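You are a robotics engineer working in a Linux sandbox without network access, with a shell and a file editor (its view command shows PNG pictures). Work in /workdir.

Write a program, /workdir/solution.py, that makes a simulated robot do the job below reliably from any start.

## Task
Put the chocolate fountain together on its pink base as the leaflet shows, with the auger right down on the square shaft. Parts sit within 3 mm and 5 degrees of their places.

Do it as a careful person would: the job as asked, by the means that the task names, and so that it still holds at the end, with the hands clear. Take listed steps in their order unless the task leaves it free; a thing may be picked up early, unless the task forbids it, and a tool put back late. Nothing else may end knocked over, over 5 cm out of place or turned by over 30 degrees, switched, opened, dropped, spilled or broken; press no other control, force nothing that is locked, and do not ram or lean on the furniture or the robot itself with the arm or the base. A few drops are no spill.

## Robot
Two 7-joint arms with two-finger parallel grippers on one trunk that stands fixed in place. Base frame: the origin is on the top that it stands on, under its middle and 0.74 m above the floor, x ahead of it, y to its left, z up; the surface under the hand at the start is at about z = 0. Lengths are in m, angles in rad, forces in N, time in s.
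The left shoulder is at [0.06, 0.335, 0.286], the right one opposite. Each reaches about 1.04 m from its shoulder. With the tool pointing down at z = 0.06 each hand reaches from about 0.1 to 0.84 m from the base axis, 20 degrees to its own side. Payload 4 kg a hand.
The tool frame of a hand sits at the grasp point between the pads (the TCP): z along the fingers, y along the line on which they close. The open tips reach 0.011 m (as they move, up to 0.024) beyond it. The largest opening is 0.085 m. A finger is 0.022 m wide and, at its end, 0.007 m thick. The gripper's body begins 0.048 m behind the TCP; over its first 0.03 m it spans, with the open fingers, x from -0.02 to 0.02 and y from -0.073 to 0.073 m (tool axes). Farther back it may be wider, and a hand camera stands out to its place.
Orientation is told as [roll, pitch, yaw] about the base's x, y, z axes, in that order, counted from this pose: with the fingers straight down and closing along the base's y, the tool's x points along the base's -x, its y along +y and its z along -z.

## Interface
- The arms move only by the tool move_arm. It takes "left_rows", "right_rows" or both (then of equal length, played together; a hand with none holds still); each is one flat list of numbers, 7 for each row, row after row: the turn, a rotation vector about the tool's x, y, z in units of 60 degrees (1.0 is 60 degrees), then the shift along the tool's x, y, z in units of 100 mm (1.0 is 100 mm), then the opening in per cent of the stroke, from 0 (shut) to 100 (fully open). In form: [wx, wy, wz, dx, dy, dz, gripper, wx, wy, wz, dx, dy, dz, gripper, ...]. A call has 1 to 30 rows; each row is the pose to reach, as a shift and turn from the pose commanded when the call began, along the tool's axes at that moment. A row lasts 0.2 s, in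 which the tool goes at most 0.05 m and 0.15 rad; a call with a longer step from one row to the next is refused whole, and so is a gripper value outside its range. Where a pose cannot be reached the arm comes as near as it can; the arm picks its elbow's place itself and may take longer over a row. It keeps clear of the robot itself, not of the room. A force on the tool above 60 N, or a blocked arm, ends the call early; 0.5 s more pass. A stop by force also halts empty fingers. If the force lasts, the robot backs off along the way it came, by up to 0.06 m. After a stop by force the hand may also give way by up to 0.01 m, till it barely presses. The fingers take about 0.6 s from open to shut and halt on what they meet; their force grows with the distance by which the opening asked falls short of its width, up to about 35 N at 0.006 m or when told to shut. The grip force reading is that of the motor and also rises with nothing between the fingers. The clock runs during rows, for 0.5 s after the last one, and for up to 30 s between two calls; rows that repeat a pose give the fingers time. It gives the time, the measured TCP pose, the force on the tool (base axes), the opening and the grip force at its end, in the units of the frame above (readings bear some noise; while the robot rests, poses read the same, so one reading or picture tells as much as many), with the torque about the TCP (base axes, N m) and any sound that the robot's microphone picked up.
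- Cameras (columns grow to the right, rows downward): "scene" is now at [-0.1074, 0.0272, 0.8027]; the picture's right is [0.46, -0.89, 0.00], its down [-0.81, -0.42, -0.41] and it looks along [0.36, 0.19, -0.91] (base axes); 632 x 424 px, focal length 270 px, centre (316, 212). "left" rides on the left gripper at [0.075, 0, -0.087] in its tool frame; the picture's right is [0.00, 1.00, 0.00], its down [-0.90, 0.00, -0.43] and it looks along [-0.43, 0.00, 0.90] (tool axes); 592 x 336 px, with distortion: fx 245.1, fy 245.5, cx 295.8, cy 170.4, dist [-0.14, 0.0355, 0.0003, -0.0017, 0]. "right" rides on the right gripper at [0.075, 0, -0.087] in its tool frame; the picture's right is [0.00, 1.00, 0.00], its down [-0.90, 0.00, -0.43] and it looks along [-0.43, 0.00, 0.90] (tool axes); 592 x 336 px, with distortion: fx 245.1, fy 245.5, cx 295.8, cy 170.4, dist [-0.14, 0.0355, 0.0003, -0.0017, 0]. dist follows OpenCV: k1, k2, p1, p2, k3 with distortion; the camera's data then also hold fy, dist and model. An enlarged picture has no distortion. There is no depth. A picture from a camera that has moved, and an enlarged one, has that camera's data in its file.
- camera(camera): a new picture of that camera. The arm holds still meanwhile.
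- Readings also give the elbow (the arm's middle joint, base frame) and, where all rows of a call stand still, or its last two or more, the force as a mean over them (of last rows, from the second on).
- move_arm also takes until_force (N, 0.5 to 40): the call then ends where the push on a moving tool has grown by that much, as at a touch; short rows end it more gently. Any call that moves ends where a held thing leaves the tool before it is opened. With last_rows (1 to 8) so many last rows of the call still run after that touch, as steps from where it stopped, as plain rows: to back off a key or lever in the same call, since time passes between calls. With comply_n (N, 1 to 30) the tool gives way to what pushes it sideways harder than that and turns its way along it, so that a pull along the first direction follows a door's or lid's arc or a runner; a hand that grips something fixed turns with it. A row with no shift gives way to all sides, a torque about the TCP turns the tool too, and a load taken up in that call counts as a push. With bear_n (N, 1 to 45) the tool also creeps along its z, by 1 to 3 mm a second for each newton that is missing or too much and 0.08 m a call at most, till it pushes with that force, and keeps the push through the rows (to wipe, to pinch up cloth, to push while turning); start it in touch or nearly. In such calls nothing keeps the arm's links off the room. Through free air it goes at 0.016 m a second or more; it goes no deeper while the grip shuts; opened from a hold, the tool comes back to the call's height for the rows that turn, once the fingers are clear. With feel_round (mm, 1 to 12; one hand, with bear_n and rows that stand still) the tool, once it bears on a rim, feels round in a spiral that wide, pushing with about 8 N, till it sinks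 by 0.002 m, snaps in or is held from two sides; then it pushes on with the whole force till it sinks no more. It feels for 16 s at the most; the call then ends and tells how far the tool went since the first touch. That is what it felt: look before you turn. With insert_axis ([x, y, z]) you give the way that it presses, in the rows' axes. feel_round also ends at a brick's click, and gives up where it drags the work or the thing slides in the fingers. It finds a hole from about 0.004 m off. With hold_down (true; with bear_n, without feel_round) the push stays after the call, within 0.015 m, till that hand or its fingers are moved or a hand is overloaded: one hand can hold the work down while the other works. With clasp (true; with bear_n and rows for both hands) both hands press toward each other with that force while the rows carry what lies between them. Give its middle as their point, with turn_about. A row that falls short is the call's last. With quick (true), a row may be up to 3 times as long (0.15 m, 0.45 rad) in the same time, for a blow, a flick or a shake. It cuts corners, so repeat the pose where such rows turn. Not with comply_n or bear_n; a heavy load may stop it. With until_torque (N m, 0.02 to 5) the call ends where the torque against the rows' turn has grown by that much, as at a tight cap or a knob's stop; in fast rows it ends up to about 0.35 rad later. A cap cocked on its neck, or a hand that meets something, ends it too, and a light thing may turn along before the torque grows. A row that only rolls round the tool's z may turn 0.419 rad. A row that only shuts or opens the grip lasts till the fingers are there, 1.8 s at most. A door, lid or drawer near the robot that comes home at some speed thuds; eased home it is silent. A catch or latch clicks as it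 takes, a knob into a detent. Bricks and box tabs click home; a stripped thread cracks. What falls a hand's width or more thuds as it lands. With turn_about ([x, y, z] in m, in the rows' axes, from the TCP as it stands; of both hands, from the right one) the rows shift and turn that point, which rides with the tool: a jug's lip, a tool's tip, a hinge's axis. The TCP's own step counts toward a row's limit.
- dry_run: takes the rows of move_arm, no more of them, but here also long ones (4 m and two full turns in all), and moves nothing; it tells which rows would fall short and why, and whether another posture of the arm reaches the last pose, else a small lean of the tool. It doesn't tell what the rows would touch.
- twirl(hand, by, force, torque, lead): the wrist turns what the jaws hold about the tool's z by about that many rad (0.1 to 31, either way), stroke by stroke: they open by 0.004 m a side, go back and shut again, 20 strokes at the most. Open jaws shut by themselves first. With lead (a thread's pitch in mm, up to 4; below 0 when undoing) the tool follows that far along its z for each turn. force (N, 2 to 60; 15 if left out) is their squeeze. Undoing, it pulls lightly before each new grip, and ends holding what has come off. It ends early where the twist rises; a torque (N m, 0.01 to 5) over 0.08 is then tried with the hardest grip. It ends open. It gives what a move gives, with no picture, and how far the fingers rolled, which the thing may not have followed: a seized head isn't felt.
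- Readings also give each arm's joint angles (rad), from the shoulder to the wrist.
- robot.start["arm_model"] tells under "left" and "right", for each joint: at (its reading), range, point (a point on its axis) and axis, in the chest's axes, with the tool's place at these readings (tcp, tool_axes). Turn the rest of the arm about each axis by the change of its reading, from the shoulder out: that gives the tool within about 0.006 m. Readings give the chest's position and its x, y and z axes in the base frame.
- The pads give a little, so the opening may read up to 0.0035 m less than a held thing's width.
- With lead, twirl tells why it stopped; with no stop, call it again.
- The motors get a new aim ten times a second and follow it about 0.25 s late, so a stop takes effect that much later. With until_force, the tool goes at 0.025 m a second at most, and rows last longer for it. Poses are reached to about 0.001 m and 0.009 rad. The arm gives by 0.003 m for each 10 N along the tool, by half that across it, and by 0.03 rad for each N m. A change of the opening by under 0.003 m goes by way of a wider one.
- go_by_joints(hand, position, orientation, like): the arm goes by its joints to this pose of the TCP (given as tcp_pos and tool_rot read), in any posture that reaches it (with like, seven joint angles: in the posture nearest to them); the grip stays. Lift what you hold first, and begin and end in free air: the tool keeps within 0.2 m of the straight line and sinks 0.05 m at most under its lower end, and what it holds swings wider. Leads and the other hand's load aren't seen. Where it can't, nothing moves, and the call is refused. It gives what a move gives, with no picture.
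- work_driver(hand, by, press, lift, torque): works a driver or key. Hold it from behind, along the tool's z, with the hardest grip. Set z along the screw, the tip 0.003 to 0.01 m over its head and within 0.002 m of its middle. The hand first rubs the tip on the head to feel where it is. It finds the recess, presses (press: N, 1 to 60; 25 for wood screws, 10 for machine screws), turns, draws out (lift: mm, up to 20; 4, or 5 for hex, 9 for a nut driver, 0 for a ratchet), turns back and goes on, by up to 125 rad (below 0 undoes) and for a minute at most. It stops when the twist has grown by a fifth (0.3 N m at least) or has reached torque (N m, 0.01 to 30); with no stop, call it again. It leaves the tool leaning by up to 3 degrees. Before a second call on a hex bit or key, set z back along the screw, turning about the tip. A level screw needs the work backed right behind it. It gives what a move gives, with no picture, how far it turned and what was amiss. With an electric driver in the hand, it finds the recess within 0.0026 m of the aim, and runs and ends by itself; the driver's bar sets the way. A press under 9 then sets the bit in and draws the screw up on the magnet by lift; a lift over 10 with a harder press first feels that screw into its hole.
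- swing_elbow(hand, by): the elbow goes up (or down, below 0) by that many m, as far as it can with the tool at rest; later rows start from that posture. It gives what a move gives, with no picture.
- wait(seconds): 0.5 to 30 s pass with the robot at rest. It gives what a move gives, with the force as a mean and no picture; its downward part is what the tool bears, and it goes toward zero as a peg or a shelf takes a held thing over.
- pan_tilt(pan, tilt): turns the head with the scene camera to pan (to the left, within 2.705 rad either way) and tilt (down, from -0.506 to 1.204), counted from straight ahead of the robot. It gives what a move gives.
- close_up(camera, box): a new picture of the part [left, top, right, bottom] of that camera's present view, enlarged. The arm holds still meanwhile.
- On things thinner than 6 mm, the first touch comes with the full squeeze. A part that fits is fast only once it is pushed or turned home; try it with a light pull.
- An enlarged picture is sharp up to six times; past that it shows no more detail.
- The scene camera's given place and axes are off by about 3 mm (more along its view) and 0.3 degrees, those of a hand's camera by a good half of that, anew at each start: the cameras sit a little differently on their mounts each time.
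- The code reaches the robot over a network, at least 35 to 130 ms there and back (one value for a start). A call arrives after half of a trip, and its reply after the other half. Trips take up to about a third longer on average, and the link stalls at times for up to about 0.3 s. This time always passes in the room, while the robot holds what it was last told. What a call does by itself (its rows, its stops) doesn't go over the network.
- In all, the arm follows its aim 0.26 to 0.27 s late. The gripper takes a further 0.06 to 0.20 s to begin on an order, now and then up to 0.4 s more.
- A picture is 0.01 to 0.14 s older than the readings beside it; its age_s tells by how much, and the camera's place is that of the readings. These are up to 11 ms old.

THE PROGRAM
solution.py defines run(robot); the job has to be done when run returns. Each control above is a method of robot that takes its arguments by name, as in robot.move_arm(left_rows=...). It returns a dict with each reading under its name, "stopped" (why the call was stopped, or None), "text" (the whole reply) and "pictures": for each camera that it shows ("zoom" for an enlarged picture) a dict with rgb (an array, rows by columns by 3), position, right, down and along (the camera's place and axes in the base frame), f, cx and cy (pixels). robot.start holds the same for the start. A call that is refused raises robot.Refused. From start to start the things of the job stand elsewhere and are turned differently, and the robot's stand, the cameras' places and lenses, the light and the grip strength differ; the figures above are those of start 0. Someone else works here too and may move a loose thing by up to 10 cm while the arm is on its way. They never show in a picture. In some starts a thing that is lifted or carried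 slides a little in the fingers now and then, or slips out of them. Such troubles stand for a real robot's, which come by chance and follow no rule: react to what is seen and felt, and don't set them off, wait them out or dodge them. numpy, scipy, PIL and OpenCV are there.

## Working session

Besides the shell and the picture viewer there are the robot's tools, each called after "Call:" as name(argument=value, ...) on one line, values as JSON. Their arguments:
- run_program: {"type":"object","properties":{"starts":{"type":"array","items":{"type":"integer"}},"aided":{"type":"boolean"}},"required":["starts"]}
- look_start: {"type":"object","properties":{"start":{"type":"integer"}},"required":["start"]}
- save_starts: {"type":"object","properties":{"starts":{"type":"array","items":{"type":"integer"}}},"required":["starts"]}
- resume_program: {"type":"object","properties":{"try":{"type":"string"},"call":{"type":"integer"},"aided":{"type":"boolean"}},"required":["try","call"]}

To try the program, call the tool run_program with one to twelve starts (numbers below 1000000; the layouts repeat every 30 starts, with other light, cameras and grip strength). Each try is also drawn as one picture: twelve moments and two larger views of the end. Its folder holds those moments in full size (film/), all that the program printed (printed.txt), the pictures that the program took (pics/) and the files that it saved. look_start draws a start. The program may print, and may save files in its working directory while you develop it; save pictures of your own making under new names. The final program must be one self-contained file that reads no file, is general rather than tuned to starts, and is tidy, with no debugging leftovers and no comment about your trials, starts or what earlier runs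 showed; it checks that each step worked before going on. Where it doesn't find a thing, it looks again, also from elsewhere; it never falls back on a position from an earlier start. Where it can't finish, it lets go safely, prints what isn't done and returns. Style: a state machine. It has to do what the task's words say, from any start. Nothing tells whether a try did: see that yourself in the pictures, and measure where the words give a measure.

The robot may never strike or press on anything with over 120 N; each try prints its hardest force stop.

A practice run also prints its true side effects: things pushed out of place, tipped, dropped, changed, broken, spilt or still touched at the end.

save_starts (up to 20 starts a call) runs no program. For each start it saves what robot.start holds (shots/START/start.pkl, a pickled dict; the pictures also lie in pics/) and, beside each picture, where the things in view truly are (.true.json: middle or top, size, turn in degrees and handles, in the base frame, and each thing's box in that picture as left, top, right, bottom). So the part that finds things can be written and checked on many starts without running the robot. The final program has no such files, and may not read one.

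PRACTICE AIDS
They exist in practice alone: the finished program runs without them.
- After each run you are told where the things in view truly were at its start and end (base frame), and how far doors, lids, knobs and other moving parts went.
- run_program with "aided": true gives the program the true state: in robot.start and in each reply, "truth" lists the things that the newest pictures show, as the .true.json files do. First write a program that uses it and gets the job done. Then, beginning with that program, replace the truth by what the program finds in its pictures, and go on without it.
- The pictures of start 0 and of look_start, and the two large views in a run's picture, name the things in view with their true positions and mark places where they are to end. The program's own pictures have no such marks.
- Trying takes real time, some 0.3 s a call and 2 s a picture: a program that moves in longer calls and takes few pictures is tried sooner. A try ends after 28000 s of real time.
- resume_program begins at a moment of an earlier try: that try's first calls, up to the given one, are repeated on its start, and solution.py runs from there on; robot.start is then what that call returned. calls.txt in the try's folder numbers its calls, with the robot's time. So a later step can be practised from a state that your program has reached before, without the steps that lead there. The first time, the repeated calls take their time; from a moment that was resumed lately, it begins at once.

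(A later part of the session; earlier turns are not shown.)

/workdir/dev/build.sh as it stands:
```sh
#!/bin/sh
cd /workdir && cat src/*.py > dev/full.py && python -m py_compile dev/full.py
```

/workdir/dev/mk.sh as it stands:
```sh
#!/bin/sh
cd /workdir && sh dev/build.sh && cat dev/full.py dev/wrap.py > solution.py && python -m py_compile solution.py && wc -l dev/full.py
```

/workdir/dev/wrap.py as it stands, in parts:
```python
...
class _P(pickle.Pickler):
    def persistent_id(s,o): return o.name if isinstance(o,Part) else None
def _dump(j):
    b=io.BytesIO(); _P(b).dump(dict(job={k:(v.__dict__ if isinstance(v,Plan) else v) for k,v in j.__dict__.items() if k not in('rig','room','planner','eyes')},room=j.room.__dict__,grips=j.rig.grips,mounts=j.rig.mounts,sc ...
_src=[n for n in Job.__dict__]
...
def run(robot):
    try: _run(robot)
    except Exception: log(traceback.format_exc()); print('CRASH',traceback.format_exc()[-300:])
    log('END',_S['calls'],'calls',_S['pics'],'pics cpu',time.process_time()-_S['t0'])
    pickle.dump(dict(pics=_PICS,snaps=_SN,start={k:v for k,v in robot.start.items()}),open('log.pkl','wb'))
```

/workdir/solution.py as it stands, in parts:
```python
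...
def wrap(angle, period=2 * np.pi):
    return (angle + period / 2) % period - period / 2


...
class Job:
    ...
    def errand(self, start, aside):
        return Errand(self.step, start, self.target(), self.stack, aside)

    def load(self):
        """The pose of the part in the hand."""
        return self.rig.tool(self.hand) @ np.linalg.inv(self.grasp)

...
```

Call:
run_program(starts=[0,1,2,3,4,5,6,7,8,9,10,12], aided=true)

```text
start 0: the program ran to its end; ended at 131 s after 51 calls; force stops 0; side effects: none; picture: runs/022_start0/film.png
truly, at the start (base frame, m): fountain base middle [0.147, 0.201, 0.042], turned -1.0 degrees; fountain basin middle [0.224, 0.433, 0.018], turned 81.0 degrees; fountain auger middle [0.376, 0.555, 0.083], turned -59.0 degrees; fountain tower middle [0.307, 0.249, 0.078], turned -26.0 degrees; large fountain tier middle [0.26, 0.042, 0.018], turned -97.0 degrees; middle fountain tier middle [0.295, -0.145, 0.016], turned -124.0 degrees; small fountain tier middle [0.114, -0.229, 0.015], turned -2.0 degrees; fountain crown middle [0.175, 0.661, 0.014], turned -137.0 degrees; auger stabiliser middle [0.351, 0.171, 0.017], turned 17.0 degrees; leaflet middle [0.599, 0.272, 0.133], turned -89.0 degrees
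truly, at the end (base frame, m): fountain base middle [0.147, 0.201, 0.042], turned -1.0 degrees; fountain basin middle [0.224, 0.433, 0.018], turned 81.0 degrees; fountain auger middle [0.376, 0.555, 0.083], turned -59.0 degrees; fountain tower middle [0.307, 0.249, 0.078], turned -26.0 degrees; large fountain tier middle [0.26, 0.042, 0.018], turned -97.0 degrees; middle fountain tier middle [0.295, -0.145, 0.016], turned -124.0 degrees; small fountain tier middle [0.114, -0.229, 0.015], turned -2.0 degrees; auger stabiliser middle [0.351, 0.171, 0.017], turned 17.0 degrees; leaflet middle [0.599, 0.272, 0.133], turned -89.0 degrees
CRASH ^^^^^^^^^^^^^^^^^^^^^^^^^^^^^^^^^^^^^^^^^^^^^^^^^^^^^^^^^^^^^^^^^^^^^^^^^^^^^^^^^^^^^^^^^^^^^^^^^^^^^^^^^^^^^^^^^^^^^^^^^^^^^^^^^^^^^^^^^^^^^^^^^^^^^^^^^^^^^^^^^^^^^^^^^^^^^^^^^^^^^^^^^^^^^^^^^^^^^
_pickle.PicklingError: Can't pickle <class '<run_path>.Errand'>: import of module '<run_path>' failed

start 1: the program ran to its end; ended at 156 s after 58 calls; force stops 0; side effects: none; picture: runs/022_start1/film.png
truly, at the start (base frame, m): fountain base middle [0.303, 0.123, 0.042], turned -82.0 degrees; fountain basin middle [0.265, 0.33, 0.018], turned -92.0 degrees; fountain auger middle [0.343, 0.543, 0.083], turned -92.0 degrees; fountain tower middle [0.406, 0.506, 0.078], turned -5.0 degrees; large fountain tier middle [0.131, 0.053, 0.018], turned -12.0 degrees; middle fountain tier middle [0.093, -0.158, 0.016], turned 64.0 degrees; small fountain tier middle [0.314, -0.387, 0.015], turned 143.0 degrees; fountain crown middle [0.47, 0.363, 0.014], turned -2.0 degrees; auger stabiliser middle [0.249, -0.225, 0.017], turned 1.0 degrees; leaflet middle [0.578, 0.083, 0.133], turned -102.0 degrees
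truly, at the end (base frame, m): fountain base middle [0.334, 0.039, 0.042], turned -80.0 degrees; fountain basin middle [0.265, 0.33, 0.018], turned -92.0 degrees; fountain auger middle [0.343, 0.543, 0.083], turned -92.0 degrees; fountain tower middle [0.406, 0.506, 0.078], turned -5.0 degrees; large fountain tier middle [0.131, 0.053, 0.018], turned -12.0 degrees; middle fountain tier middle [0.093, -0.158, 0.016], turned 64.0 degrees; small fountain tier middle [0.314, -0.387, 0.015], turned 143.0 degrees; fountain crown middle [0.47, 0.363, 0.014], turned -2.0 degrees; auger stabiliser middle [0.249, -0.225, 0.017], turned 1.0 degrees; leaflet middle [0.578, 0.083, 0.133], turned -102.0 degrees
CRASH ^^^^^^^^^^^^^^^^^^^^^^^^^^^^^^^^^^^^^^^^^^^^^^^^^^^^^^^^^^^^^^^^^^^^^^^^^^^^^^^^^^^^^^^^^^^^^^^^^^^^^^^^^^^^^^^^^^^^^^^^^^^^^^^^^^^^^^^^^^^^^^^^^^^^^^^^^^^^^^^^^^^^^^^^^^^^^^^^^^^^^^^^^^^^^^^^^^^^^
_pickle.PicklingError: Can't pickle <class '<run_path>.Errand'>: import of module '<run_path>' failed

start 2: the program ran to its end; ended at 147 s after 49 calls; force stops 0; side effects: none; picture: runs/022_start2/film.png
truly, at the start (base frame, m): fountain base middle [0.243, 0.269, 0.042], turned -59.0 degrees; fountain basin middle [0.235, 0.508, 0.018], turned -179.0 degrees; fountain auger middle [0.148, 0.625, 0.083], turned -71.0 degrees; fountain tower middle [0.444, 0.518, 0.078], turned -142.0 degrees; large fountain tier middle [0.205, 0.077, 0.018], turned -90.0 degrees; middle fountain tier middle [0.359, 0.0, 0.016], turned 89.0 degrees; small fountain tier middle [0.171, -0.297, 0.015], turned 103.0 degrees; auger stabiliser middle [0.414, -0.232, 0.017], turned 115.0 degrees; leaflet middle [0.585, 0.209, 0.133], turned -85.0 degrees
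truly, at the end (base frame, m): fountain base middle [0.243, 0.269, 0.042], turned -59.0 degrees; fountain basin middle [0.235, 0.508, 0.018], turned -179.0 degrees; fountain tower middle [0.444, 0.518, 0.078], turned -142.0 degrees; large fountain tier middle [0.205, 0.077, 0.018], turned -90.0 degrees; middle fountain tier middle [0.359, 0.0, 0.016], turned 89.0 degrees; small fountain tier middle [0.171, -0.297, 0.015], turned 103.0 degrees; fountain crown middle [0.273, 0.687, 0.014], turned -61.0 degrees; leaflet middle [0.585, 0.209, 0.133], turned -85.0 degrees
CRASH ^^^^^^^^^^^^^^^^^^^^^^^^^^^^^^^^^^^^^^^^^^^^^^^^^^^^^^^^^^^^^^^^^^^^^^^^^^^^^^^^^^^^^^^^^^^^^^^^^^^^^^^^^^^^^^^^^^^^^^^^^^^^^^^^^^^^^^^^^^^^^^^^^^^^^^^^^^^^^^^^^^^^^^^^^^^^^^^^^^^^^^^^^^^^^^^^^^^^^
_pickle.PicklingError: Can't pickle <class '<run_path>.Errand'>: import of module '<run_path>' failed

start 3: the program ran to its end; ended at 163 s after 52 calls; force stops 0; side effects: none; picture: runs/022_start3/film.png
truly, at the start (base frame, m): fountain base middle [0.15, 0.152, 0.042], turned 176.0 degrees; fountain basin middle [0.346, 0.211, 0.018], turned 12.0 degrees; fountain tower middle [0.379, 0.379, 0.078], turned -118.0 degrees; large fountain tier middle [0.359, 0.023, 0.018], turned -171.0 degrees; middle fountain tier middle [0.485, -0.19, 0.016], turned 3.0 degrees; small fountain tier middle [0.223, -0.376, 0.015], turned -39.0 degrees; fountain crown middle [0.369, 0.538, 0.014], turned -6.0 degrees; auger stabiliser middle [0.353, -0.103, 0.017], turned 174.0 degrees; leaflet middle [0.574, 0.119, 0.133], turned -86.0 degrees
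truly, at the end (base frame, m): fountain base middle [0.15, 0.152, 0.042], turned 176.0 degrees; fountain basin middle [0.346, 0.211, 0.018], turned 12.0 degrees; fountain auger middle [0.19, 0.547, 0.083], turned -57.0 degrees; fountain tower middle [0.379, 0.379, 0.078], turned -118.0 degrees; large fountain tier middle [0.359, 0.023, 0.018], turned -171.0 degrees; middle fountain tier middle [0.485, -0.19, 0.016], turned 3.0 degrees; small fountain tier middle [0.223, -0.376, 0.015], turned -39.0 degrees; fountain crown middle [0.369, 0.538, 0.014], turned -6.0 degrees; auger stabiliser middle [0.353, -0.103, 0.017], turned 174.0 degrees
CRASH ^^^^^^^^^^^^^^^^^^^^^^^^^^^^^^^^^^^^^^^^^^^^^^^^^^^^^^^^^^^^^^^^^^^^^^^^^^^^^^^^^^^^^^^^^^^^^^^^^^^^^^^^^^^^^^^^^^^^^^^^^^^^^^^^^^^^^^^^^^^^^^^^^^^^^^^^^^^^^^^^^^^^^^^^^^^^^^^^^^^^^^^^^^^^^^^^^^^^^
_pickle.PicklingError: Can't pickle <class '<run_path>.Errand'>: import of module '<run_path>' failed

start 4: the program ran to its end; ended at 126 s after 44 calls; force stops 0; side effects: none; picture: runs/022_start4/film.png
truly, at the start (base frame, m): fountain base middle [0.224, 0.008, 0.042], turned 36.0 degrees; fountain basin middle [0.285, 0.2, 0.018], turned -90.0 degrees; fountain auger middle [0.275, 0.43, 0.083], turned -55.0 degrees; fountain tower middle [0.255, 0.505, 0.078], turned -21.0 degrees; large fountain tier middle [0.249, -0.174, 0.018], turned -78.0 degrees; middle fountain tier middle [0.383, -0.259, 0.016], turned -92.0 degrees; small fountain tier middle [0.205, -0.46, 0.015], turned 84.0 degrees; fountain crown middle [0.283, 0.354, 0.014], turned 80.0 degrees; auger stabiliser middle [0.228, -0.357, 0.017], turned 97.0 degrees; leaflet middle [0.543, 0.119, 0.133], turned -106.0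 degrees; leaflet middle [0.921, 0.0, 0.133], turned 90.0 degrees
truly, at the end (base frame, m): fountain base middle [0.224, 0.008, 0.042], turned 36.0 degrees; fountain basin middle [0.285, 0.2, 0.018], turned -90.0 degrees; fountain auger middle [0.275, 0.43, 0.083], turned -55.0 degrees; fountain tower middle [0.255, 0.505, 0.078], turned -21.0 degrees; large fountain tier middle [0.249, -0.174, 0.018], turned -78.0 degrees; middle fountain tier middle [0.383, -0.259, 0.016], turned -92.0 degrees; small fountain tier middle [0.205, -0.46, 0.015], turned 84.0 degrees; fountain crown middle [0.283, 0.354, 0.014], turned 80.0 degrees; auger stabiliser middle [0.228, -0.357, 0.017], turned 97.0 degrees; leaflet middle [0.543, 0.119, 0.133], turned -106.0 degrees
CRASH ^^^^^^^^^^^^^^^^^^^^^^^^^^^^^^^^^^^^^^^^^^^^^^^^^^^^^^^^^^^^^^^^^^^^^^^^^^^^^^^^^^^^^^^^^^^^^^^^^^^^^^^^^^^^^^^^^^^^^^^^^^^^^^^^^^^^^^^^^^^^^^^^^^^^^^^^^^^^^^^^^^^^^^^^^^^^^^^^^^^^^^^^^^^^^^^^^^^^^
_pickle.PicklingError: Can't pickle <class '<run_path>.Errand'>: import of module '<run_path>' failed

start 5: the program ran to its end; ended at 156 s after 57 calls; force stops 0; side effects: none; picture: runs/022_start5/film.png
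truly, at the start (base frame, m): fountain base middle [0.175, -0.168, 0.042], turned 46.0 degrees; fountain basin middle [0.27, 0.104, 0.018], turned 165.0 degrees; fountain auger middle [0.29, 0.288, 0.083], turned -93.0 degrees; fountain tower middle [0.142, 0.404, 0.078], turned -85.0 degrees; large fountain tier middle [0.461, -0.475, 0.018], turned -67.0 degrees; middle fountain tier middle [0.215, -0.352, 0.016], turned -169.0 degrees; small fountain tier middle [0.297, -0.53, 0.015], turned -127.0 degrees; fountain crown middle [0.426, 0.353, 0.014], turned 46.0 degrees; auger stabiliser middle [0.37, -0.352, 0.017], turned 166.0 degrees; leaflet middle [0.581, -0.139, 0.133], turned -98.0 degrees
truly, at the end (base frame, m): fountain base middle [0.175, -0.168, 0.042], turned 46.0 degrees; fountain basin middle [0.27, 0.104, 0.018], turned 165.0 degrees; fountain auger middle [0.29, 0.288, 0.083], turned -93.0 degrees; large fountain tier middle [0.461, -0.475, 0.018], turned -67.0 degrees; middle fountain tier middle [0.215, -0.352, 0.016], turned -169.0 degrees; small fountain tier middle [0.297, -0.53, 0.015], turned -127.0 degrees; fountain crown middle [0.426, 0.353, 0.014], turned 46.0 degrees; auger stabiliser middle [0.37, -0.352, 0.017], turned 166.0 degrees; leaflet middle [0.581, -0.139, 0.133], turned -98.0 degrees
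CRASH ^^^^^^^^^^^^^^^^^^^^^^^^^^^^^^^^^^^^^^^^^^^^^^^^^^^^^^^^^^^^^^^^^^^^^^^^^^^^^^^^^^^^^^^^^^^^^^^^^^^^^^^^^^^^^^^^^^^^^^^^^^^^^^^^^^^^^^^^^^^^^^^^^^^^^^^^^^^^^^^^^^^^^^^^^^^^^^^^^^^^^^^^^^^^^^^^^^^^^
_pickle.PicklingError: Can't pickle <class '<run_path>.Errand'>: import of module '<run_path>' failed

start 6: the program ran to its end; ended at 132 s after 44 calls; force stops 0; side effects: none; picture: runs/022_start6/film.png
truly, at the start (base frame, m): fountain base middle [0.276, 0.145, 0.042], turned -156.0 degrees; fountain basin middle [0.359, 0.378, 0.018], turned -172.0 degrees; fountain auger middle [0.224, 0.454, 0.083], turned -72.0 degrees; fountain tower middle [0.396, 0.546, 0.078], turned 94.0 degrees; large fountain tier middle [0.274, -0.045, 0.018], turned -104.0 degrees; middle fountain tier middle [0.082, -0.166, 0.016], turned -148.0 degrees; small fountain tier middle [0.348, -0.217, 0.015], turned 97.0 degrees; auger stabiliser middle [0.246, -0.326, 0.017], turned 107.0 degrees; leaflet middle [0.567, 0.009, 0.133], turned -99.0 degrees
truly, at the end (base frame, m): fountain base middle [0.276, 0.145, 0.042], turned -156.0 degrees; fountain basin middle [0.359, 0.378, 0.018], turned -172.0 degrees; fountain auger middle [0.224, 0.454, 0.083], turned -72.0 degrees; fountain tower middle [0.396, 0.546, 0.078], turned 94.0 degrees; large fountain tier middle [0.274, -0.045, 0.018], turned -104.0 degrees; middle fountain tier middle [0.082, -0.166, 0.016], turned -148.0 degrees; small fountain tier middle [0.348, -0.217, 0.015], turned 97.0 degrees; auger stabiliser middle [0.246, -0.326, 0.017], turned 107.0 degrees; leaflet middle [0.567, 0.009, 0.133], turned -99.0 degrees
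CRASH ^^^^^^^^^^^^^^^^^^^^^^^^^^^^^^^^^^^^^^^^^^^^^^^^^^^^^^^^^^^^^^^^^^^^^^^^^^^^^^^^^^^^^^^^^^^^^^^^^^^^^^^^^^^^^^^^^^^^^^^^^^^^^^^^^^^^^^^^^^^^^^^^^^^^^^^^^^^^^^^^^^^^^^^^^^^^^^^^^^^^^^^^^^^^^^^^^^^^^
_pickle.PicklingError: Can't pickle <class '<run_path>.Errand'>: import of module '<run_path>' failed

start 7: the program ran to its end; ended at 139 s after 42 calls; force stops 0; side effects: none; picture: runs/022_start7/film.png
truly, at the start (base frame, m): fountain base middle [0.267, 0.04, 0.042], turned -71.0 degrees; fountain basin middle [0.22, 0.24, 0.018], turned 90.0 degrees; fountain auger middle [0.353, 0.459, 0.083], turned -119.0 degrees; fountain tower middle [0.202, 0.405, 0.078], turned 122.0 degrees; large fountain tier middle [0.213, -0.183, 0.018], turned 134.0 degrees; middle fountain tier middle [0.433, -0.224, 0.016], turned -98.0 degrees; small fountain tier middle [0.235, -0.462, 0.015], turned -73.0 degrees; fountain crown middle [0.417, 0.04, 0.014], turned -147.0 degrees; auger stabiliser middle [0.354, -0.1, 0.017], turned 153.0 degrees; leaflet middle [0.577, 0.068, 0.133], turned -91.0 degrees
truly, at the end (base frame, m): fountain base middle [0.267, 0.04, 0.042], turned -71.0 degrees; fountain basin middle [0.22, 0.24, 0.018], turned 90.0 degrees; fountain auger middle [0.353, 0.459, 0.083], turned -119.0 degrees; fountain tower middle [0.202, 0.405, 0.078], turned 122.0 degrees; large fountain tier middle [0.213, -0.183, 0.018], turned 134.0 degrees; middle fountain tier middle [0.433, -0.224, 0.016], turned -98.0 degrees; small fountain tier middle [0.235, -0.462, 0.015], turned -73.0 degrees; fountain crown middle [0.417, 0.04, 0.014], turned -147.0 degrees; auger stabiliser middle [0.354, -0.1, 0.017], turned 153.0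 degrees; leaflet middle [0.577, 0.068, 0.133], turned -91.0 degrees
CRASH ^^^^^^^^^^^^^^^^^^^^^^^^^^^^^^^^^^^^^^^^^^^^^^^^^^^^^^^^^^^^^^^^^^^^^^^^^^^^^^^^^^^^^^^^^^^^^^^^^^^^^^^^^^^^^^^^^^^^^^^^^^^^^^^^^^^^^^^^^^^^^^^^^^^^^^^^^^^^^^^^^^^^^^^^^^^^^^^^^^^^^^^^^^^^^^^^^^^^^
_pickle.PicklingError: Can't pickle <class '<run_path>.Errand'>: import of module '<run_path>' failed

start 8: the program ran to its end; ended at 144 s after 54 calls; force stops 0; side effects: none; picture: runs/022_start8/film.png
truly, at the start (base frame, m): fountain base middle [0.263, 0.202, 0.042], turned -90.0 degrees; fountain basin middle [0.321, 0.433, 0.018], turned -175.0 degrees; fountain tower middle [0.126, 0.628, 0.078], turned 126.0 degrees; large fountain tier middle [0.057, 0.174, 0.018], turned -110.0 degrees; middle fountain tier middle [0.199, -0.105, 0.016], turned -79.0 degrees; small fountain tier middle [0.453, -0.141, 0.015], turned -128.0 degrees; fountain crown middle [0.403, 0.253, 0.014], turned -5.0 degrees; auger stabiliser middle [0.278, 0.005, 0.017], turned -156.0 degrees; leaflet middle [0.567, 0.246, 0.133], turned -92.0 degrees
truly, at the end (base frame, m): fountain base middle [0.263, 0.202, 0.042], turned -90.0 degrees; fountain basin middle [0.321, 0.433, 0.018], turned -175.0 degrees; fountain auger middle [0.17, 0.556, 0.083], turned -120.0 degrees; large fountain tier middle [0.057, 0.174, 0.018], turned -110.0 degrees; middle fountain tier middle [0.199, -0.105, 0.016], turned -79.0 degrees; fountain crown middle [0.403, 0.253, 0.014], turned -5.0 degrees; auger stabiliser middle [0.278, 0.005, 0.017], turned -156.0 degrees; leaflet middle [0.567, 0.246, 0.133], turned -92.0 degrees
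CRASH ^^^^^^^^^^^^^^^^^^^^^^^^^^^^^^^^^^^^^^^^^^^^^^^^^^^^^^^^^^^^^^^^^^^^^^^^^^^^^^^^^^^^^^^^^^^^^^^^^^^^^^^^^^^^^^^^^^^^^^^^^^^^^^^^^^^^^^^^^^^^^^^^^^^^^^^^^^^^^^^^^^^^^^^^^^^^^^^^^^^^^^^^^^^^^^^^^^^^^
_pickle.PicklingError: Can't pickle <class '<run_path>.Errand'>: import of module '<run_path>' failed

start 9: the program ran to its end; ended at 121 s after 44 calls; force stops 0; side effects: none; picture: runs/022_start9/film.png
truly, at the start (base frame, m): fountain base middle [0.178, -0.139, 0.042], turned 120.0 degrees; fountain basin middle [0.181, 0.151, 0.018], turned 54.0 degrees; fountain auger middle [0.307, 0.395, 0.083], turned -73.0 degrees; fountain tower middle [0.217, 0.341, 0.078], turned 45.0 degrees; large fountain tier middle [0.361, -0.152, 0.018], turned -83.0 degrees; middle fountain tier middle [0.444, -0.309, 0.016], turned 70.0 degrees; small fountain tier middle [0.316, -0.464, 0.015], turned -56.0 degrees; fountain crown middle [0.4, 0.274, 0.014], turned -81.0 degrees; auger stabiliser middle [0.358, 0.051, 0.017], turned -59.0 degrees; leaflet middle [0.571, -0.002, 0.133], turned -89.0 degrees
truly, at the end (base frame, m): fountain base middle [0.178, -0.139, 0.042], turned 120.0 degrees; fountain basin middle [0.181, 0.151, 0.018], turned 54.0 degrees; fountain auger middle [0.307, 0.395, 0.083], turned -73.0 degrees; fountain tower middle [0.217, 0.341, 0.078], turned 45.0 degrees; large fountain tier middle [0.361, -0.152, 0.018], turned -83.0 degrees; middle fountain tier middle [0.444, -0.309, 0.016], turned 70.0 degrees; small fountain tier middle [0.316, -0.464, 0.015], turned -56.0 degrees; fountain crown middle [0.4, 0.274, 0.014], turned -81.0 degrees; auger stabiliser middle [0.358, 0.051, 0.017], turned -59.0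 degrees; leaflet middle [0.571, -0.002, 0.133], turned -89.0 degrees
CRASH ^^^^^^^^^^^^^^^^^^^^^^^^^^^^^^^^^^^^^^^^^^^^^^^^^^^^^^^^^^^^^^^^^^^^^^^^^^^^^^^^^^^^^^^^^^^^^^^^^^^^^^^^^^^^^^^^^^^^^^^^^^^^^^^^^^^^^^^^^^^^^^^^^^^^^^^^^^^^^^^^^^^^^^^^^^^^^^^^^^^^^^^^^^^^^^^^^^^^^
_pickle.PicklingError: Can't pickle <class '<run_path>.Errand'>: import of module '<run_path>' failed

start 10: the program ran to its end; ended at 129 s after 43 calls; force stops 0; side effects: none; picture: runs/022_start10/film.png
truly, at the start (base frame, m): fountain base middle [0.212, -0.056, 0.042], turned -6.0 degrees; fountain basin middle [0.242, 0.121, 0.018], turned -88.0 degrees; fountain auger middle [0.17, 0.319, 0.083], turned -79.0 degrees; fountain tower middle [0.444, 0.262, 0.078], turned 35.0 degrees; large fountain tier middle [0.179, -0.223, 0.018], turned 93.0 degrees; middle fountain tier middle [0.194, -0.377, 0.016], turned 28.0 degrees; small fountain tier middle [0.356, -0.313, 0.015], turned 72.0 degrees; fountain crown middle [0.327, 0.314, 0.014], turned 97.0 degrees; auger stabiliser middle [0.363, -0.036, 0.017], turned -57.0 degrees; leaflet middle [0.532, -0.062, 0.133], turned -85.0 degrees
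truly, at the end (base frame, m): fountain base middle [0.212, -0.056, 0.042], turned -6.0 degrees; fountain basin middle [0.242, 0.121, 0.018], turned -88.0 degrees; fountain auger middle [0.17, 0.319, 0.083], turned -79.0 degrees; fountain tower middle [0.444, 0.262, 0.078], turned 35.0 degrees; large fountain tier middle [0.179, -0.223, 0.018], turned 93.0 degrees; middle fountain tier middle [0.194, -0.377, 0.016], turned 28.0 degrees; small fountain tier middle [0.356, -0.313, 0.015], turned 72.0 degrees; fountain crown middle [0.327, 0.314, 0.014], turned 97.0 degrees; auger stabiliser middle [0.363, -0.036, 0.017], turned -57.0 degrees; leaflet middle [0.532, -0.062, 0.133], turned -85.0 degrees
CRASH ^^^^^^^^^^^^^^^^^^^^^^^^^^^^^^^^^^^^^^^^^^^^^^^^^^^^^^^^^^^^^^^^^^^^^^^^^^^^^^^^^^^^^^^^^^^^^^^^^^^^^^^^^^^^^^^^^^^^^^^^^^^^^^^^^^^^^^^^^^^^^^^^^^^^^^^^^^^^^^^^^^^^^^^^^^^^^^^^^^^^^^^^^^^^^^^^^^^^^
_pickle.PicklingError: Can't pickle <class '<run_path>.Errand'>: import of module '<run_path>' failed

start 12: the program ran to its end; ended at 140 s after 49 calls; force stops 0; side effects: none; picture: runs/022_start12/film.png
truly, at the start (base frame, m): fountain base middle [0.243, -0.105, 0.042], turned -94.0 degrees; fountain basin middle [0.274, 0.108, 0.018], turned 94.0 degrees; fountain auger middle [0.154, 0.25, 0.083], turned -118.0 degrees; fountain tower middle [0.403, 0.251, 0.078], turned -70.0 degrees; large fountain tier middle [0.29, -0.269, 0.018], turned -94.0 degrees; middle fountain tier middle [0.163, -0.432, 0.016], turned -105.0 degrees; small fountain tier middle [0.459, -0.377, 0.015], turned -7.0 degrees; fountain crown middle [0.194, 0.358, 0.014], turned -105.0 degrees; auger stabiliser middle [0.407, -0.048, 0.017], turned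 11.0 degrees; leaflet middle [0.582, -0.085, 0.133], turned -80.0 degrees
truly, at the end (base frame, m): fountain base middle [0.243, -0.105, 0.042], turned -94.0 degrees; fountain basin middle [0.274, 0.108, 0.018], turned 94.0 degrees; fountain auger middle [0.154, 0.25, 0.083], turned -118.0 degrees; fountain tower middle [0.403, 0.251, 0.078], turned -70.0 degrees; large fountain tier middle [0.29, -0.269, 0.018], turned -94.0 degrees; middle fountain tier middle [0.163, -0.432, 0.016], turned -105.0 degrees; small fountain tier middle [0.459, -0.377, 0.015], turned -7.0 degrees; fountain crown middle [0.194, 0.358, 0.014], turned -105.0 degrees; auger stabiliser middle [0.407, -0.048, 0.017], turned 11.0 degrees; leaflet middle [0.582, -0.085, 0.133], turned -80.0 degrees
CRASH ^^^^^^^^^^^^^^^^^^^^^^^^^^^^^^^^^^^^^^^^^^^^^^^^^^^^^^^^^^^^^^^^^^^^^^^^^^^^^^^^^^^^^^^^^^^^^^^^^^^^^^^^^^^^^^^^^^^^^^^^^^^^^^^^^^^^^^^^^^^^^^^^^^^^^^^^^^^^^^^^^^^^^^^^^^^^^^^^^^^^^^^^^^^^^^^^^^^^^
_pickle.PicklingError: Can't pickle <class '<run_path>.Errand'>: import of module '<run_path>' failed
```

```bash
cd /workdir && python - <<'E'
s=open('dev/wrap.py').read()
s=s.replace("""    def persistent_id(s,o): return o.name if isinstance(o,Part) else None""","""    def persistent_id(s,o): return o.name if isinstance(o,Part) else ('obj',type(o).__name__,dict(o.__dict__)) if isinstance(o,(Plan,Errand,Step)) else None""")
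s=s.replace("(v.__dict__ if isinstance(v,Plan) else v)","v")
s=s.replace("print('CRASH',traceback.format_exc()[-300:])","print('CRASH',traceback.format_exc().strip().split('\\n')[-1][:150])")
open('dev/wrap.py','w').write(s)
E
sh dev/mk.sh; cat dev/data.py >> solution.py; python -m py_compile solution.py; cd /tmp && python - <<'E'
import runpy,pickle,numpy as np
g=runpy.run_path('/workdir/solution.py')
class R: start=pickle.load(open('/workdir/shots/0/start.pkl','rb'))
j=g['Job'](R()); j.room.poses={p:np.eye(4) for p in g['PARTS']}; j.plan=g['Plan']('left',j.errand(np.eye(4),False)); print(len(g['_dump'](j)),j.k)
E
```

```text
1634 dev/full.py
3054 1
```

Call:
run_program(starts=[12], aided=true)

```text
start 12: the program ran to its end; ended at 365 s after 153 calls; force stops 0; side effects: none; picture: runs/023_start12/film.png
truly, at the start (base frame, m): fountain base middle [0.243, -0.105, 0.042], turned -94.0 degrees; fountain basin middle [0.274, 0.108, 0.018], turned 94.0 degrees; fountain auger middle [0.154, 0.25, 0.083], turned -118.0 degrees; fountain tower middle [0.403, 0.251, 0.078], turned -70.0 degrees; large fountain tier middle [0.29, -0.269, 0.018], turned -94.0 degrees; middle fountain tier middle [0.163, -0.432, 0.016], turned -105.0 degrees; small fountain tier middle [0.459, -0.377, 0.015], turned -7.0 degrees; fountain crown middle [0.194, 0.358, 0.014], turned -105.0 degrees; auger stabiliser middle [0.407, -0.048, 0.017], turned 11.0 degrees; leaflet middle [0.582, -0.085, 0.133], turned -80.0 degrees
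truly, at the end (base frame, m): fountain base middle [0.243, -0.105, 0.042], turned -94.0 degrees; fountain basin middle [0.265, 0.085, 0.018], turned 89.0 degrees; fountain auger middle [0.025, 0.128, 0.013], turned -105.0 degrees; fountain tower middle [0.604, 0.514, 0.02], turned -99.0 degrees; large fountain tier middle [0.29, -0.269, 0.018], turned -94.0 degrees; middle fountain tier middle [0.163, -0.432, 0.016], turned -105.0 degrees; small fountain tier middle [0.459, -0.377, 0.015], turned -7.0 degrees; fountain crown middle [0.243, -0.106, 0.07], turned -74.0 degrees; auger stabiliser middle [0.407, -0.048, 0.017], turned 11.0 degrees
The fountain is together.
```

```bash
cd /workdir; grep -h "INJECT\|FELL\|Error\|File\|thud" runs/023_start12/log.txt | cut -c1-330
```

```text
   INJECT basin 9 29 [263.63  77.5   94.65] y-1 l0.2
   FELL basin {'name': 'fountain basin', 'centre': [0.266, 0.085, 0.018], 'size': [0.164, 0.164, 0.036], 'yaw': 89.0, 'tilt': 0, 'foot_top_z': [0.0, 0.036]}
   INJECT auger 16 35 [124.17  94.22  35.  ] y-155 l0.0
   FELL auger {'name': 'fountain auger', 'centre': [0.025, 0.128, 0.013], 'size': [0.026, 0.026, 0.166], 'yaw': -105.0, 'tilt': 90, 'foot_top_z': [-0.005, 0.032]}
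   INJECT tower 16 41 [399.19  52.2   60.  ] y-135 l0.5
   FELL tower {'name': 'fountain tower', 'centre': [0.604, 0.514, 0.02], 'size': [0.049, 0.049, 0.155], 'yaw': -99.0, 'tilt': 93, 'foot_top_z': [-0.015, 0.056]}
   #136 move_arm right t329 F[-0.6 -0.3 -0.6] M[0.04 0.   0.01] o85.3 [ 241.17 -104.31  250.06] y17 l0.1 ['heard: thud']
   INJECT crown 53 54 [ 242.08 -105.98  249.4 ] y17 l0.1
   FELL crown {'name': 'fountain crown', 'centre': [0.243, -0.106, 0.07], 'size': [0.054, 0.054, 0.028], 'yaw': -74.0, 'tilt': 0, 'foot_top_z': [0.056, 0.084]}
```

Call:
run_program(starts=[0,1,2,3,4,5,6,7,8,9,10], aided=true)

```text
start 0: the program ran to its end; ended at 469 s after 192 calls; force stops 0; side effects: none; picture: runs/024_start0/film.png
truly, at the start (base frame, m): fountain base middle [0.147, 0.201, 0.042], turned -1.0 degrees; fountain basin middle [0.224, 0.433, 0.018], turned 81.0 degrees; fountain auger middle [0.376, 0.555, 0.083], turned -59.0 degrees; fountain tower middle [0.307, 0.249, 0.078], turned -26.0 degrees; large fountain tier middle [0.26, 0.042, 0.018], turned -97.0 degrees; middle fountain tier middle [0.295, -0.145, 0.016], turned -124.0 degrees; small fountain tier middle [0.114, -0.229, 0.015], turned -2.0 degrees; fountain crown middle [0.175, 0.661, 0.014], turned -137.0 degrees; auger stabiliser middle [0.351, 0.171, 0.017], turned 17.0 degrees; leaflet middle [0.599, 0.272, 0.133], turned -89.0 degrees
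truly, at the end (base frame, m): fountain base middle [0.147, 0.201, 0.042], turned -1.0 degrees; fountain basin middle [0.147, 0.201, 0.074], turned 55.0 degrees; fountain auger middle [0.321, 0.324, 0.013], turned -56.0 degrees; fountain tower middle [0.3, 0.256, 0.026], turned -67.0 degrees; large fountain tier middle [0.26, 0.042, 0.018], turned -97.0 degrees; middle fountain tier middle [0.295, -0.145, 0.016], turned -124.0 degrees; small fountain tier middle [0.114, -0.229, 0.015], turned -2.0 degrees; fountain crown middle [0.159, 0.215, 0.08], turned 153.0 degrees; auger stabiliser middle [0.176, 0.17, 0.073], turned 79.0 degrees
The fountain is together.

start 1: the program ran to its end; ended at 267 s after 103 calls; force stops 0; side effects: none; picture: runs/024_start1/film.png
truly, at the start (base frame, m): fountain base middle [0.303, 0.123, 0.042], turned -82.0 degrees; fountain basin middle [0.265, 0.33, 0.018], turned -92.0 degrees; fountain auger middle [0.343, 0.543, 0.083], turned -92.0 degrees; fountain tower middle [0.406, 0.506, 0.078], turned -5.0 degrees; large fountain tier middle [0.131, 0.053, 0.018], turned -12.0 degrees; middle fountain tier middle [0.093, -0.158, 0.016], turned 64.0 degrees; small fountain tier middle [0.314, -0.387, 0.015], turned 143.0 degrees; fountain crown middle [0.47, 0.363, 0.014], turned -2.0 degrees; auger stabiliser middle [0.249, -0.225, 0.017], turned 1.0 degrees; leaflet middle [0.578, 0.083, 0.133], turned -102.0 degrees
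truly, at the end (base frame, m): fountain base middle [0.303, 0.123, 0.042], turned -82.0 degrees; fountain basin middle [0.304, 0.123, 0.074], turned -102.0 degrees; fountain auger middle [0.399, 0.281, 0.013], turned 152.0 degrees; fountain tower middle [0.407, 0.505, 0.078], turned -3.0 degrees; large fountain tier middle [0.131, 0.053, 0.018], turned -12.0 degrees; middle fountain tier middle [0.093, -0.158, 0.016], turned 64.0 degrees; small fountain tier middle [0.314, -0.387, 0.015], turned 143.0 degrees; fountain crown middle [0.47, 0.363, 0.014], turned -2.0 degrees; auger stabiliser middle [0.249, -0.225, 0.017], turned 1.0 degrees; leaflet middle [0.578, 0.083, 0.133], turned -102.0 degrees
CRASH <run_path>.Dropped

start 2: the program ran to its end; ended at 495 s after 203 calls; force stops 0; side effects: none; picture: runs/024_start2/film.png
truly, at the start (base frame, m): fountain base middle [0.243, 0.269, 0.042], turned -59.0 degrees; fountain basin middle [0.235, 0.508, 0.018], turned -179.0 degrees; fountain auger middle [0.148, 0.625, 0.083], turned -71.0 degrees; fountain tower middle [0.444, 0.518, 0.078], turned -142.0 degrees; large fountain tier middle [0.205, 0.077, 0.018], turned -90.0 degrees; middle fountain tier middle [0.359, 0.0, 0.016], turned 89.0 degrees; small fountain tier middle [0.171, -0.297, 0.015], turned 103.0 degrees; auger stabiliser middle [0.414, -0.232, 0.017], turned 115.0 degrees; leaflet middle [0.585, 0.209, 0.133], turned -85.0 degrees
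truly, at the end (base frame, m): fountain base middle [0.243, 0.269, 0.042], turned -59.0 degrees; fountain basin middle [0.243, 0.268, 0.074], turned -130.0 degrees; fountain auger middle [0.258, 0.156, 0.013], turned 55.0 degrees; fountain tower middle [0.213, 0.262, 0.104], turned 165.0 degrees; large fountain tier middle [0.205, 0.077, 0.018], turned -90.0 degrees; middle fountain tier middle [0.359, 0.0, 0.016], turned 89.0 degrees; small fountain tier middle [0.171, -0.297, 0.015], turned 103.0 degrees; fountain crown middle [0.369, 0.34, 0.014], turned -115.0 degrees; auger stabiliser middle [0.459, 0.025, 0.017], turned 76.0 degrees
The fountain is together.

start 3: the program ran to its end; ended at 601 s after 234 calls; force stops 0; side effects: none; picture: runs/024_start3/film.png
truly, at the start (base frame, m): fountain base middle [0.15, 0.152, 0.042], turned 176.0 degrees; fountain basin middle [0.346, 0.211, 0.018], turned 12.0 degrees; fountain tower middle [0.379, 0.379, 0.078], turned -118.0 degrees; large fountain tier middle [0.359, 0.023, 0.018], turned -171.0 degrees; middle fountain tier middle [0.485, -0.19, 0.016], turned 3.0 degrees; small fountain tier middle [0.223, -0.376, 0.015], turned -39.0 degrees; fountain crown middle [0.369, 0.538, 0.014], turned -6.0 degrees; auger stabiliser middle [0.353, -0.103, 0.017], turned 174.0 degrees; leaflet middle [0.574, 0.119, 0.133], turned -86.0 degrees
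truly, at the end (base frame, m): fountain base middle [0.15, 0.152, 0.042], turned 176.0 degrees; fountain basin middle [0.15, 0.153, 0.074], turned 40.0 degrees; fountain tower middle [0.15, 0.153, 0.138], turned -39.0 degrees; large fountain tier middle [0.213, 0.14, 0.111], turned -85.0 degrees; middle fountain tier middle [0.149, 0.153, 0.201], turned 49.0 degrees; small fountain tier middle [0.223, -0.376, 0.015], turned -39.0 degrees; fountain crown middle [0.369, 0.538, 0.014], turned -6.0 degrees; auger stabiliser middle [0.353, -0.103, 0.017], turned 174.0 degrees; leaflet middle [0.574, 0.119, 0.133], turned -86.0 degrees
Not done: the small tier would not go on

start 4: the program ran to its end; ended at 434 s after 172 calls; force stops 0; side effects: none; picture: runs/024_start4/film.png
truly, at the start (base frame, m): fountain base middle [0.224, 0.008, 0.042], turned 36.0 degrees; fountain basin middle [0.285, 0.2, 0.018], turned -90.0 degrees; fountain auger middle [0.275, 0.43, 0.083], turned -55.0 degrees; fountain tower middle [0.255, 0.505, 0.078], turned -21.0 degrees; large fountain tier middle [0.249, -0.174, 0.018], turned -78.0 degrees; middle fountain tier middle [0.383, -0.259, 0.016], turned -92.0 degrees; small fountain tier middle [0.205, -0.46, 0.015], turned 84.0 degrees; fountain crown middle [0.283, 0.354, 0.014], turned 80.0 degrees; auger stabiliser middle [0.228, -0.357, 0.017], turned 97.0 degrees; leaflet middle [0.543, 0.119, 0.133], turned -106.0 degrees; leaflet middle [0.921, 0.0, 0.133], turned 90.0 degrees
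truly, at the end (base frame, m): fountain base middle [0.224, 0.008, 0.042], turned 36.0 degrees; fountain basin middle [0.224, 0.009, 0.074], turned -93.0 degrees; fountain auger middle [0.224, 0.008, 0.152], turned 43.0 degrees; fountain tower middle [0.378, 0.231, 0.078], turned -116.0 degrees; large fountain tier middle [0.249, -0.174, 0.018], turned -78.0 degrees; middle fountain tier middle [0.383, -0.259, 0.016], turned -92.0 degrees; small fountain tier middle [0.205, -0.46, 0.015], turned 84.0 degrees; fountain crown middle [0.214, 0.246, 0.014], turned 97.0 degrees; auger stabiliser middle [0.118, -0.112, 0.017], turned 78.0 degrees
The fountain is together.

start 5: the program ran to its end; ended at 404 s after 165 calls; force stops 0; side effects: none; picture: runs/024_start5/film.png
truly, at the start (base frame, m): fountain base middle [0.175, -0.168, 0.042], turned 46.0 degrees; fountain basin middle [0.27, 0.104, 0.018], turned 165.0 degrees; fountain auger middle [0.29, 0.288, 0.083], turned -93.0 degrees; fountain tower middle [0.142, 0.404, 0.078], turned -85.0 degrees; large fountain tier middle [0.461, -0.475, 0.018], turned -67.0 degrees; middle fountain tier middle [0.215, -0.352, 0.016], turned -169.0 degrees; small fountain tier middle [0.297, -0.53, 0.015], turned -127.0 degrees; fountain crown middle [0.426, 0.353, 0.014], turned 46.0 degrees; auger stabiliser middle [0.37, -0.352, 0.017], turned 166.0 degrees; leaflet middle [0.581, -0.139, 0.133], turned -98.0 degrees
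truly, at the end (base frame, m): fountain base middle [0.175, -0.168, 0.042], turned 46.0 degrees; fountain basin middle [0.174, -0.169, 0.074], turned -163.0 degrees; fountain auger middle [0.174, -0.168, 0.152], turned -42.0 degrees; fountain tower middle [0.263, 0.036, 0.078], turned -87.0 degrees; large fountain tier middle [0.461, -0.475, 0.018], turned -67.0 degrees; middle fountain tier middle [0.215, -0.352, 0.016], turned -169.0 degrees; small fountain tier middle [0.297, -0.53, 0.015], turned -127.0 degrees; fountain crown middle [0.426, 0.353, 0.014], turned 46.0 degrees; auger stabiliser middle [0.37, -0.352, 0.017], turned 166.0 degrees; leaflet middle [0.581, -0.139, 0.133], turned -98.0 degrees
CRASH <run_path>.Dropped

start 6: the program ran to its end; ended at 698 s after 273 calls; force stops 0; side effects: none; picture: runs/024_start6/film.png
truly, at the start (base frame, m): fountain base middle [0.276, 0.145, 0.042], turned -156.0 degrees; fountain basin middle [0.359, 0.378, 0.018], turned -172.0 degrees; fountain auger middle [0.224, 0.454, 0.083], turned -72.0 degrees; fountain tower middle [0.396, 0.546, 0.078], turned 94.0 degrees; large fountain tier middle [0.274, -0.045, 0.018], turned -104.0 degrees; middle fountain tier middle [0.082, -0.166, 0.016], turned -148.0 degrees; small fountain tier middle [0.348, -0.217, 0.015], turned 97.0 degrees; auger stabiliser middle [0.246, -0.326, 0.017], turned 107.0 degrees; leaflet middle [0.567, 0.009, 0.133], turned -99.0 degrees
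truly, at the end (base frame, m): fountain base middle [0.276, 0.145, 0.042], turned -156.0 degrees; fountain basin middle [0.276, 0.144, 0.074], turned -97.0 degrees; fountain auger middle [0.276, 0.145, 0.152], turned -63.0 degrees; fountain tower middle [0.275, 0.146, 0.138], turned 58.0 degrees; large fountain tier middle [0.274, 0.146, 0.118], turned -105.0 degrees; middle fountain tier middle [0.275, 0.146, 0.154], turned 153.0 degrees; small fountain tier middle [0.275, 0.146, 0.187], turned 99.0 degrees; fountain crown middle [0.39, 0.405, 0.014], turned -88.0 degrees; auger stabiliser middle [0.352, 0.058, 0.017], turned 95.0 degrees
The fountain is together.

start 7: the program ran to its end; ended at 247 s after 118 calls; force stops 0; side effects: cf basin is still touched; picture: runs/024_start7/film.png
truly, at the start (base frame, m): fountain base middle [0.267, 0.04, 0.042], turned -71.0 degrees; fountain basin middle [0.22, 0.24, 0.018], turned 90.0 degrees; fountain auger middle [0.353, 0.459, 0.083], turned -119.0 degrees; fountain tower middle [0.202, 0.405, 0.078], turned 122.0 degrees; large fountain tier middle [0.213, -0.183, 0.018], turned 134.0 degrees; middle fountain tier middle [0.433, -0.224, 0.016], turned -98.0 degrees; small fountain tier middle [0.235, -0.462, 0.015], turned -73.0 degrees; fountain crown middle [0.417, 0.04, 0.014], turned -147.0 degrees; auger stabiliser middle [0.354, -0.1, 0.017], turned 153.0 degrees; leaflet middle [0.577, 0.068, 0.133], turned -91.0 degrees
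truly, at the end (base frame, m): fountain base middle [0.267, 0.04, 0.042], turned -71.0 degrees; fountain basin middle [0.251, 0.036, 0.106], turned 115.0 degrees; fountain auger middle [0.353, 0.459, 0.083], turned -119.0 degrees; fountain tower middle [0.202, 0.405, 0.078], turned 122.0 degrees; large fountain tier middle [0.213, -0.183, 0.018], turned 134.0 degrees; middle fountain tier middle [0.433, -0.224, 0.016], turned -98.0 degrees; small fountain tier middle [0.235, -0.462, 0.015], turned -73.0 degrees; fountain crown middle [0.417, 0.04, 0.014], turned -147.0 degrees; auger stabiliser middle [0.354, -0.1, 0.017], turned 153.0 degrees; leaflet middle [0.577, 0.068, 0.133], turned -91.0 degrees
Not done: jam

start 8: the program ran to its end; ended at 431 s after 166 calls; force stops 0; side effects: none; picture: runs/024_start8/film.png
truly, at the start (base frame, m): fountain base middle [0.263, 0.202, 0.042], turned -90.0 degrees; fountain basin middle [0.321, 0.433, 0.018], turned -175.0 degrees; fountain tower middle [0.126, 0.628, 0.078], turned 126.0 degrees; large fountain tier middle [0.057, 0.174, 0.018], turned -110.0 degrees; middle fountain tier middle [0.199, -0.105, 0.016], turned -79.0 degrees; small fountain tier middle [0.453, -0.141, 0.015], turned -128.0 degrees; fountain crown middle [0.403, 0.253, 0.014], turned -5.0 degrees; auger stabiliser middle [0.278, 0.005, 0.017], turned -156.0 degrees; leaflet middle [0.567, 0.246, 0.133], turned -92.0 degrees
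truly, at the end (base frame, m): fountain base middle [0.211, 0.195, 0.042], turned -89.0 degrees; fountain basin middle [0.212, 0.195, 0.074], turned -111.0 degrees; fountain auger middle [0.211, 0.195, 0.152], turned 93.0 degrees; fountain tower middle [0.213, 0.196, 0.138], turned 46.0 degrees; large fountain tier middle [0.057, 0.174, 0.018], turned -110.0 degrees; middle fountain tier middle [0.199, -0.105, 0.016], turned -79.0 degrees; small fountain tier middle [0.453, -0.141, 0.015], turned -128.0 degrees; fountain crown middle [0.403, 0.253, 0.014], turned -5.0 degrees; auger stabiliser middle [0.278, 0.005, 0.017], turned -156.0 degrees; leaflet middle [0.567, 0.246, 0.133], turned -92.0 degrees
Not done: the large tier would not go on

start 9: the program ran to its end; ended at 225 s after 80 calls; force stops 0; side effects: cf auger on the floor; picture: runs/024_start9/film.png
truly, at the start (base frame, m): fountain base middle [0.178, -0.139, 0.042], turned 120.0 degrees; fountain basin middle [0.181, 0.151, 0.018], turned 54.0 degrees; fountain auger middle [0.307, 0.395, 0.083], turned -73.0 degrees; fountain tower middle [0.217, 0.341, 0.078], turned 45.0 degrees; large fountain tier middle [0.361, -0.152, 0.018], turned -83.0 degrees; middle fountain tier middle [0.444, -0.309, 0.016], turned 70.0 degrees; small fountain tier middle [0.316, -0.464, 0.015], turned -56.0 degrees; fountain crown middle [0.4, 0.274, 0.014], turned -81.0 degrees; auger stabiliser middle [0.358, 0.051, 0.017], turned -59.0 degrees; leaflet middle [0.571, -0.002, 0.133], turned -89.0 degrees
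truly, at the end (base frame, m): fountain base middle [0.178, -0.139, 0.042], turned 120.0 degrees; fountain basin middle [0.178, -0.14, 0.074], turned 65.0 degrees; fountain auger middle [0.096, 0.161, 0.013], turned -45.0 degrees; fountain tower middle [0.217, 0.341, 0.078], turned 45.0 degrees; large fountain tier middle [0.361, -0.152, 0.018], turned -83.0 degrees; middle fountain tier middle [0.444, -0.309, 0.016], turned 70.0 degrees; small fountain tier middle [0.316, -0.464, 0.015], turned -56.0 degrees; fountain crown middle [0.4, 0.274, 0.014], turned -81.0 degrees; auger stabiliser middle [0.358, 0.051, 0.017], turned -59.0 degrees; leaflet middle [0.571, -0.002, 0.133], turned -89.0 degrees
CRASH <run_path>.Dropped

start 10: the program ran to its end; ended at 408 s after 170 calls; force stops 0; side effects: none; picture: runs/024_start10/film.png
truly, at the start (base frame, m): fountain base middle [0.212, -0.056, 0.042], turned -6.0 degrees; fountain basin middle [0.242, 0.121, 0.018], turned -88.0 degrees; fountain auger middle [0.17, 0.319, 0.083], turned -79.0 degrees; fountain tower middle [0.444, 0.262, 0.078], turned 35.0 degrees; large fountain tier middle [0.179, -0.223, 0.018], turned 93.0 degrees; middle fountain tier middle [0.194, -0.377, 0.016], turned 28.0 degrees; small fountain tier middle [0.356, -0.313, 0.015], turned 72.0 degrees; fountain crown middle [0.327, 0.314, 0.014], turned 97.0 degrees; auger stabiliser middle [0.363, -0.036, 0.017], turned -57.0 degrees; leaflet middle [0.532, -0.062, 0.133], turned -85.0 degrees
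truly, at the end (base frame, m): fountain base middle [0.212, -0.056, 0.042], turned -6.0 degrees; fountain basin middle [0.212, -0.056, 0.074], turned -48.0 degrees; fountain auger middle [0.142, -0.125, 0.013], turned 78.0 degrees; fountain tower middle [0.176, -0.052, 0.105], turned -17.0 degrees; large fountain tier middle [0.18, -0.223, 0.018], turned 93.0 degrees; middle fountain tier middle [0.194, -0.377, 0.016], turned 28.0 degrees; small fountain tier middle [0.356, -0.313, 0.015], turned 72.0 degrees; fountain crown middle [0.306, 0.208, 0.014], turned 74.0 degrees; auger stabiliser middle [0.346, -0.168, 0.013], turned -101.0 degrees
The fountain is together.
```

```bash
cd /workdir; for d in runs/024_*; do echo $d; grep -h "INJECT\|FELL\|Error\|left the tool" $d/log.txt | sed -E "s/'name.*'centre'://; s/'size.*'tilt'/tilt/; s/, 'foot.*//; s/ +/ /g" | paste - - | cut -c1-200; done
```

```text
runs/024_start0
 INJECT auger 41 42 [146.49 200.3 100. ] y-99 l0.2	 FELL auger { [0.321, 0.324, 0.013], tilt: 90
 INJECT tower 30 36 [180.92 211.66 249.4 ] y157 l0.0	 FELL tower { [0.3, 0.256, 0.026], tilt: 90
 INJECT crown 43 50 [181.84 257.2 249.4 ] y-71 l0.0	 FELL crown { [0.159, 0.215, 0.08], tilt: 167
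 INJECT stabiliser 27 35 [207.54 174.28 249.4 ] y61 l0.1	 FELL stabiliser { [0.176, 0.17, 0.073], tilt: 114
runs/024_start1
 INJECT auger 35 40 [347.99 185.19 100. ] y-177 l0.4	 FELL auger { [0.399, 0.281, 0.013], tilt: 90
runs/024_start10
 INJECT tower 33 37 [235.51 -6.81 249.4 ] y121 l0.0	 FELL tower { [0.176, -0.052, 0.105], tilt: 83
 INJECT crown 11 36 [305.22 190.46 35. ] y-26 l0.0	 FELL crown { [0.306, 0.208, 0.014], tilt: 0
 INJECT stabiliser 20 37 [320.98 -42.4 249.4 ] y-5 l0.0	 FELL stabiliser { [0.346, -0.168, 0.013], tilt: 114
runs/024_start2
 INJECT tower 31 37 [271.1 321.39 249.4 ] y-177 l0.0	 FELL tower { [0.213, 0.262, 0.104], tilt: 83
 INJECT crown 44 53 [322.4 311.09 249.4 ] y-1 l0.2	 FELL crown { [0.369, 0.34, 0.014], tilt: 180
 INJECT stabiliser 25 55 [457.28 33.67 35. ] y15 l0.2	 FELL stabiliser { [0.459, 0.025, 0.017], tilt: 0
runs/024_start3
 INJECT large tier 31 34 [173.17 144.24 249.4 ] y25 l0.1	 FELL large tier { [0.213, 0.14, 0.111], tilt: 111
 INJECT middle tier 53 55 [164.41 149.98 249.4 ] y39 l0.2	 FELL middle tier { [0.149, 0.153, 0.201], tilt: 35
runs/024_start4
 INJECT tower 30 56 [376.31 219.41 35. ] y-42 l0.1	 FELL tower { [0.378, 0.231, 0.078], tilt: 0
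 INJECT crown 12 37 [219.56 234.95 35. ] y17 l0.0	 FELL crown { [0.214, 0.246, 0.014], tilt: 0
 INJECT stabiliser 30 43 [118.58 -88.18 202.19] y85 l0.1	 FELL stabiliser { [0.118, -0.112, 0.017], tilt: 0
runs/024_start5
runs/024_start6
 INJECT crown 38 56 [374.61 299.6 96.33] y-96 l0.2	 FELL crown { [0.39, 0.405, 0.014], tilt: 180
 INJECT stabiliser 43 53 [350.18 59.35 242.09] y48 l0.1	 FELL stabiliser { [0.352, 0.058, 0.017], tilt: 0
runs/024_start7
runs/024_start8
runs/024_start9
```

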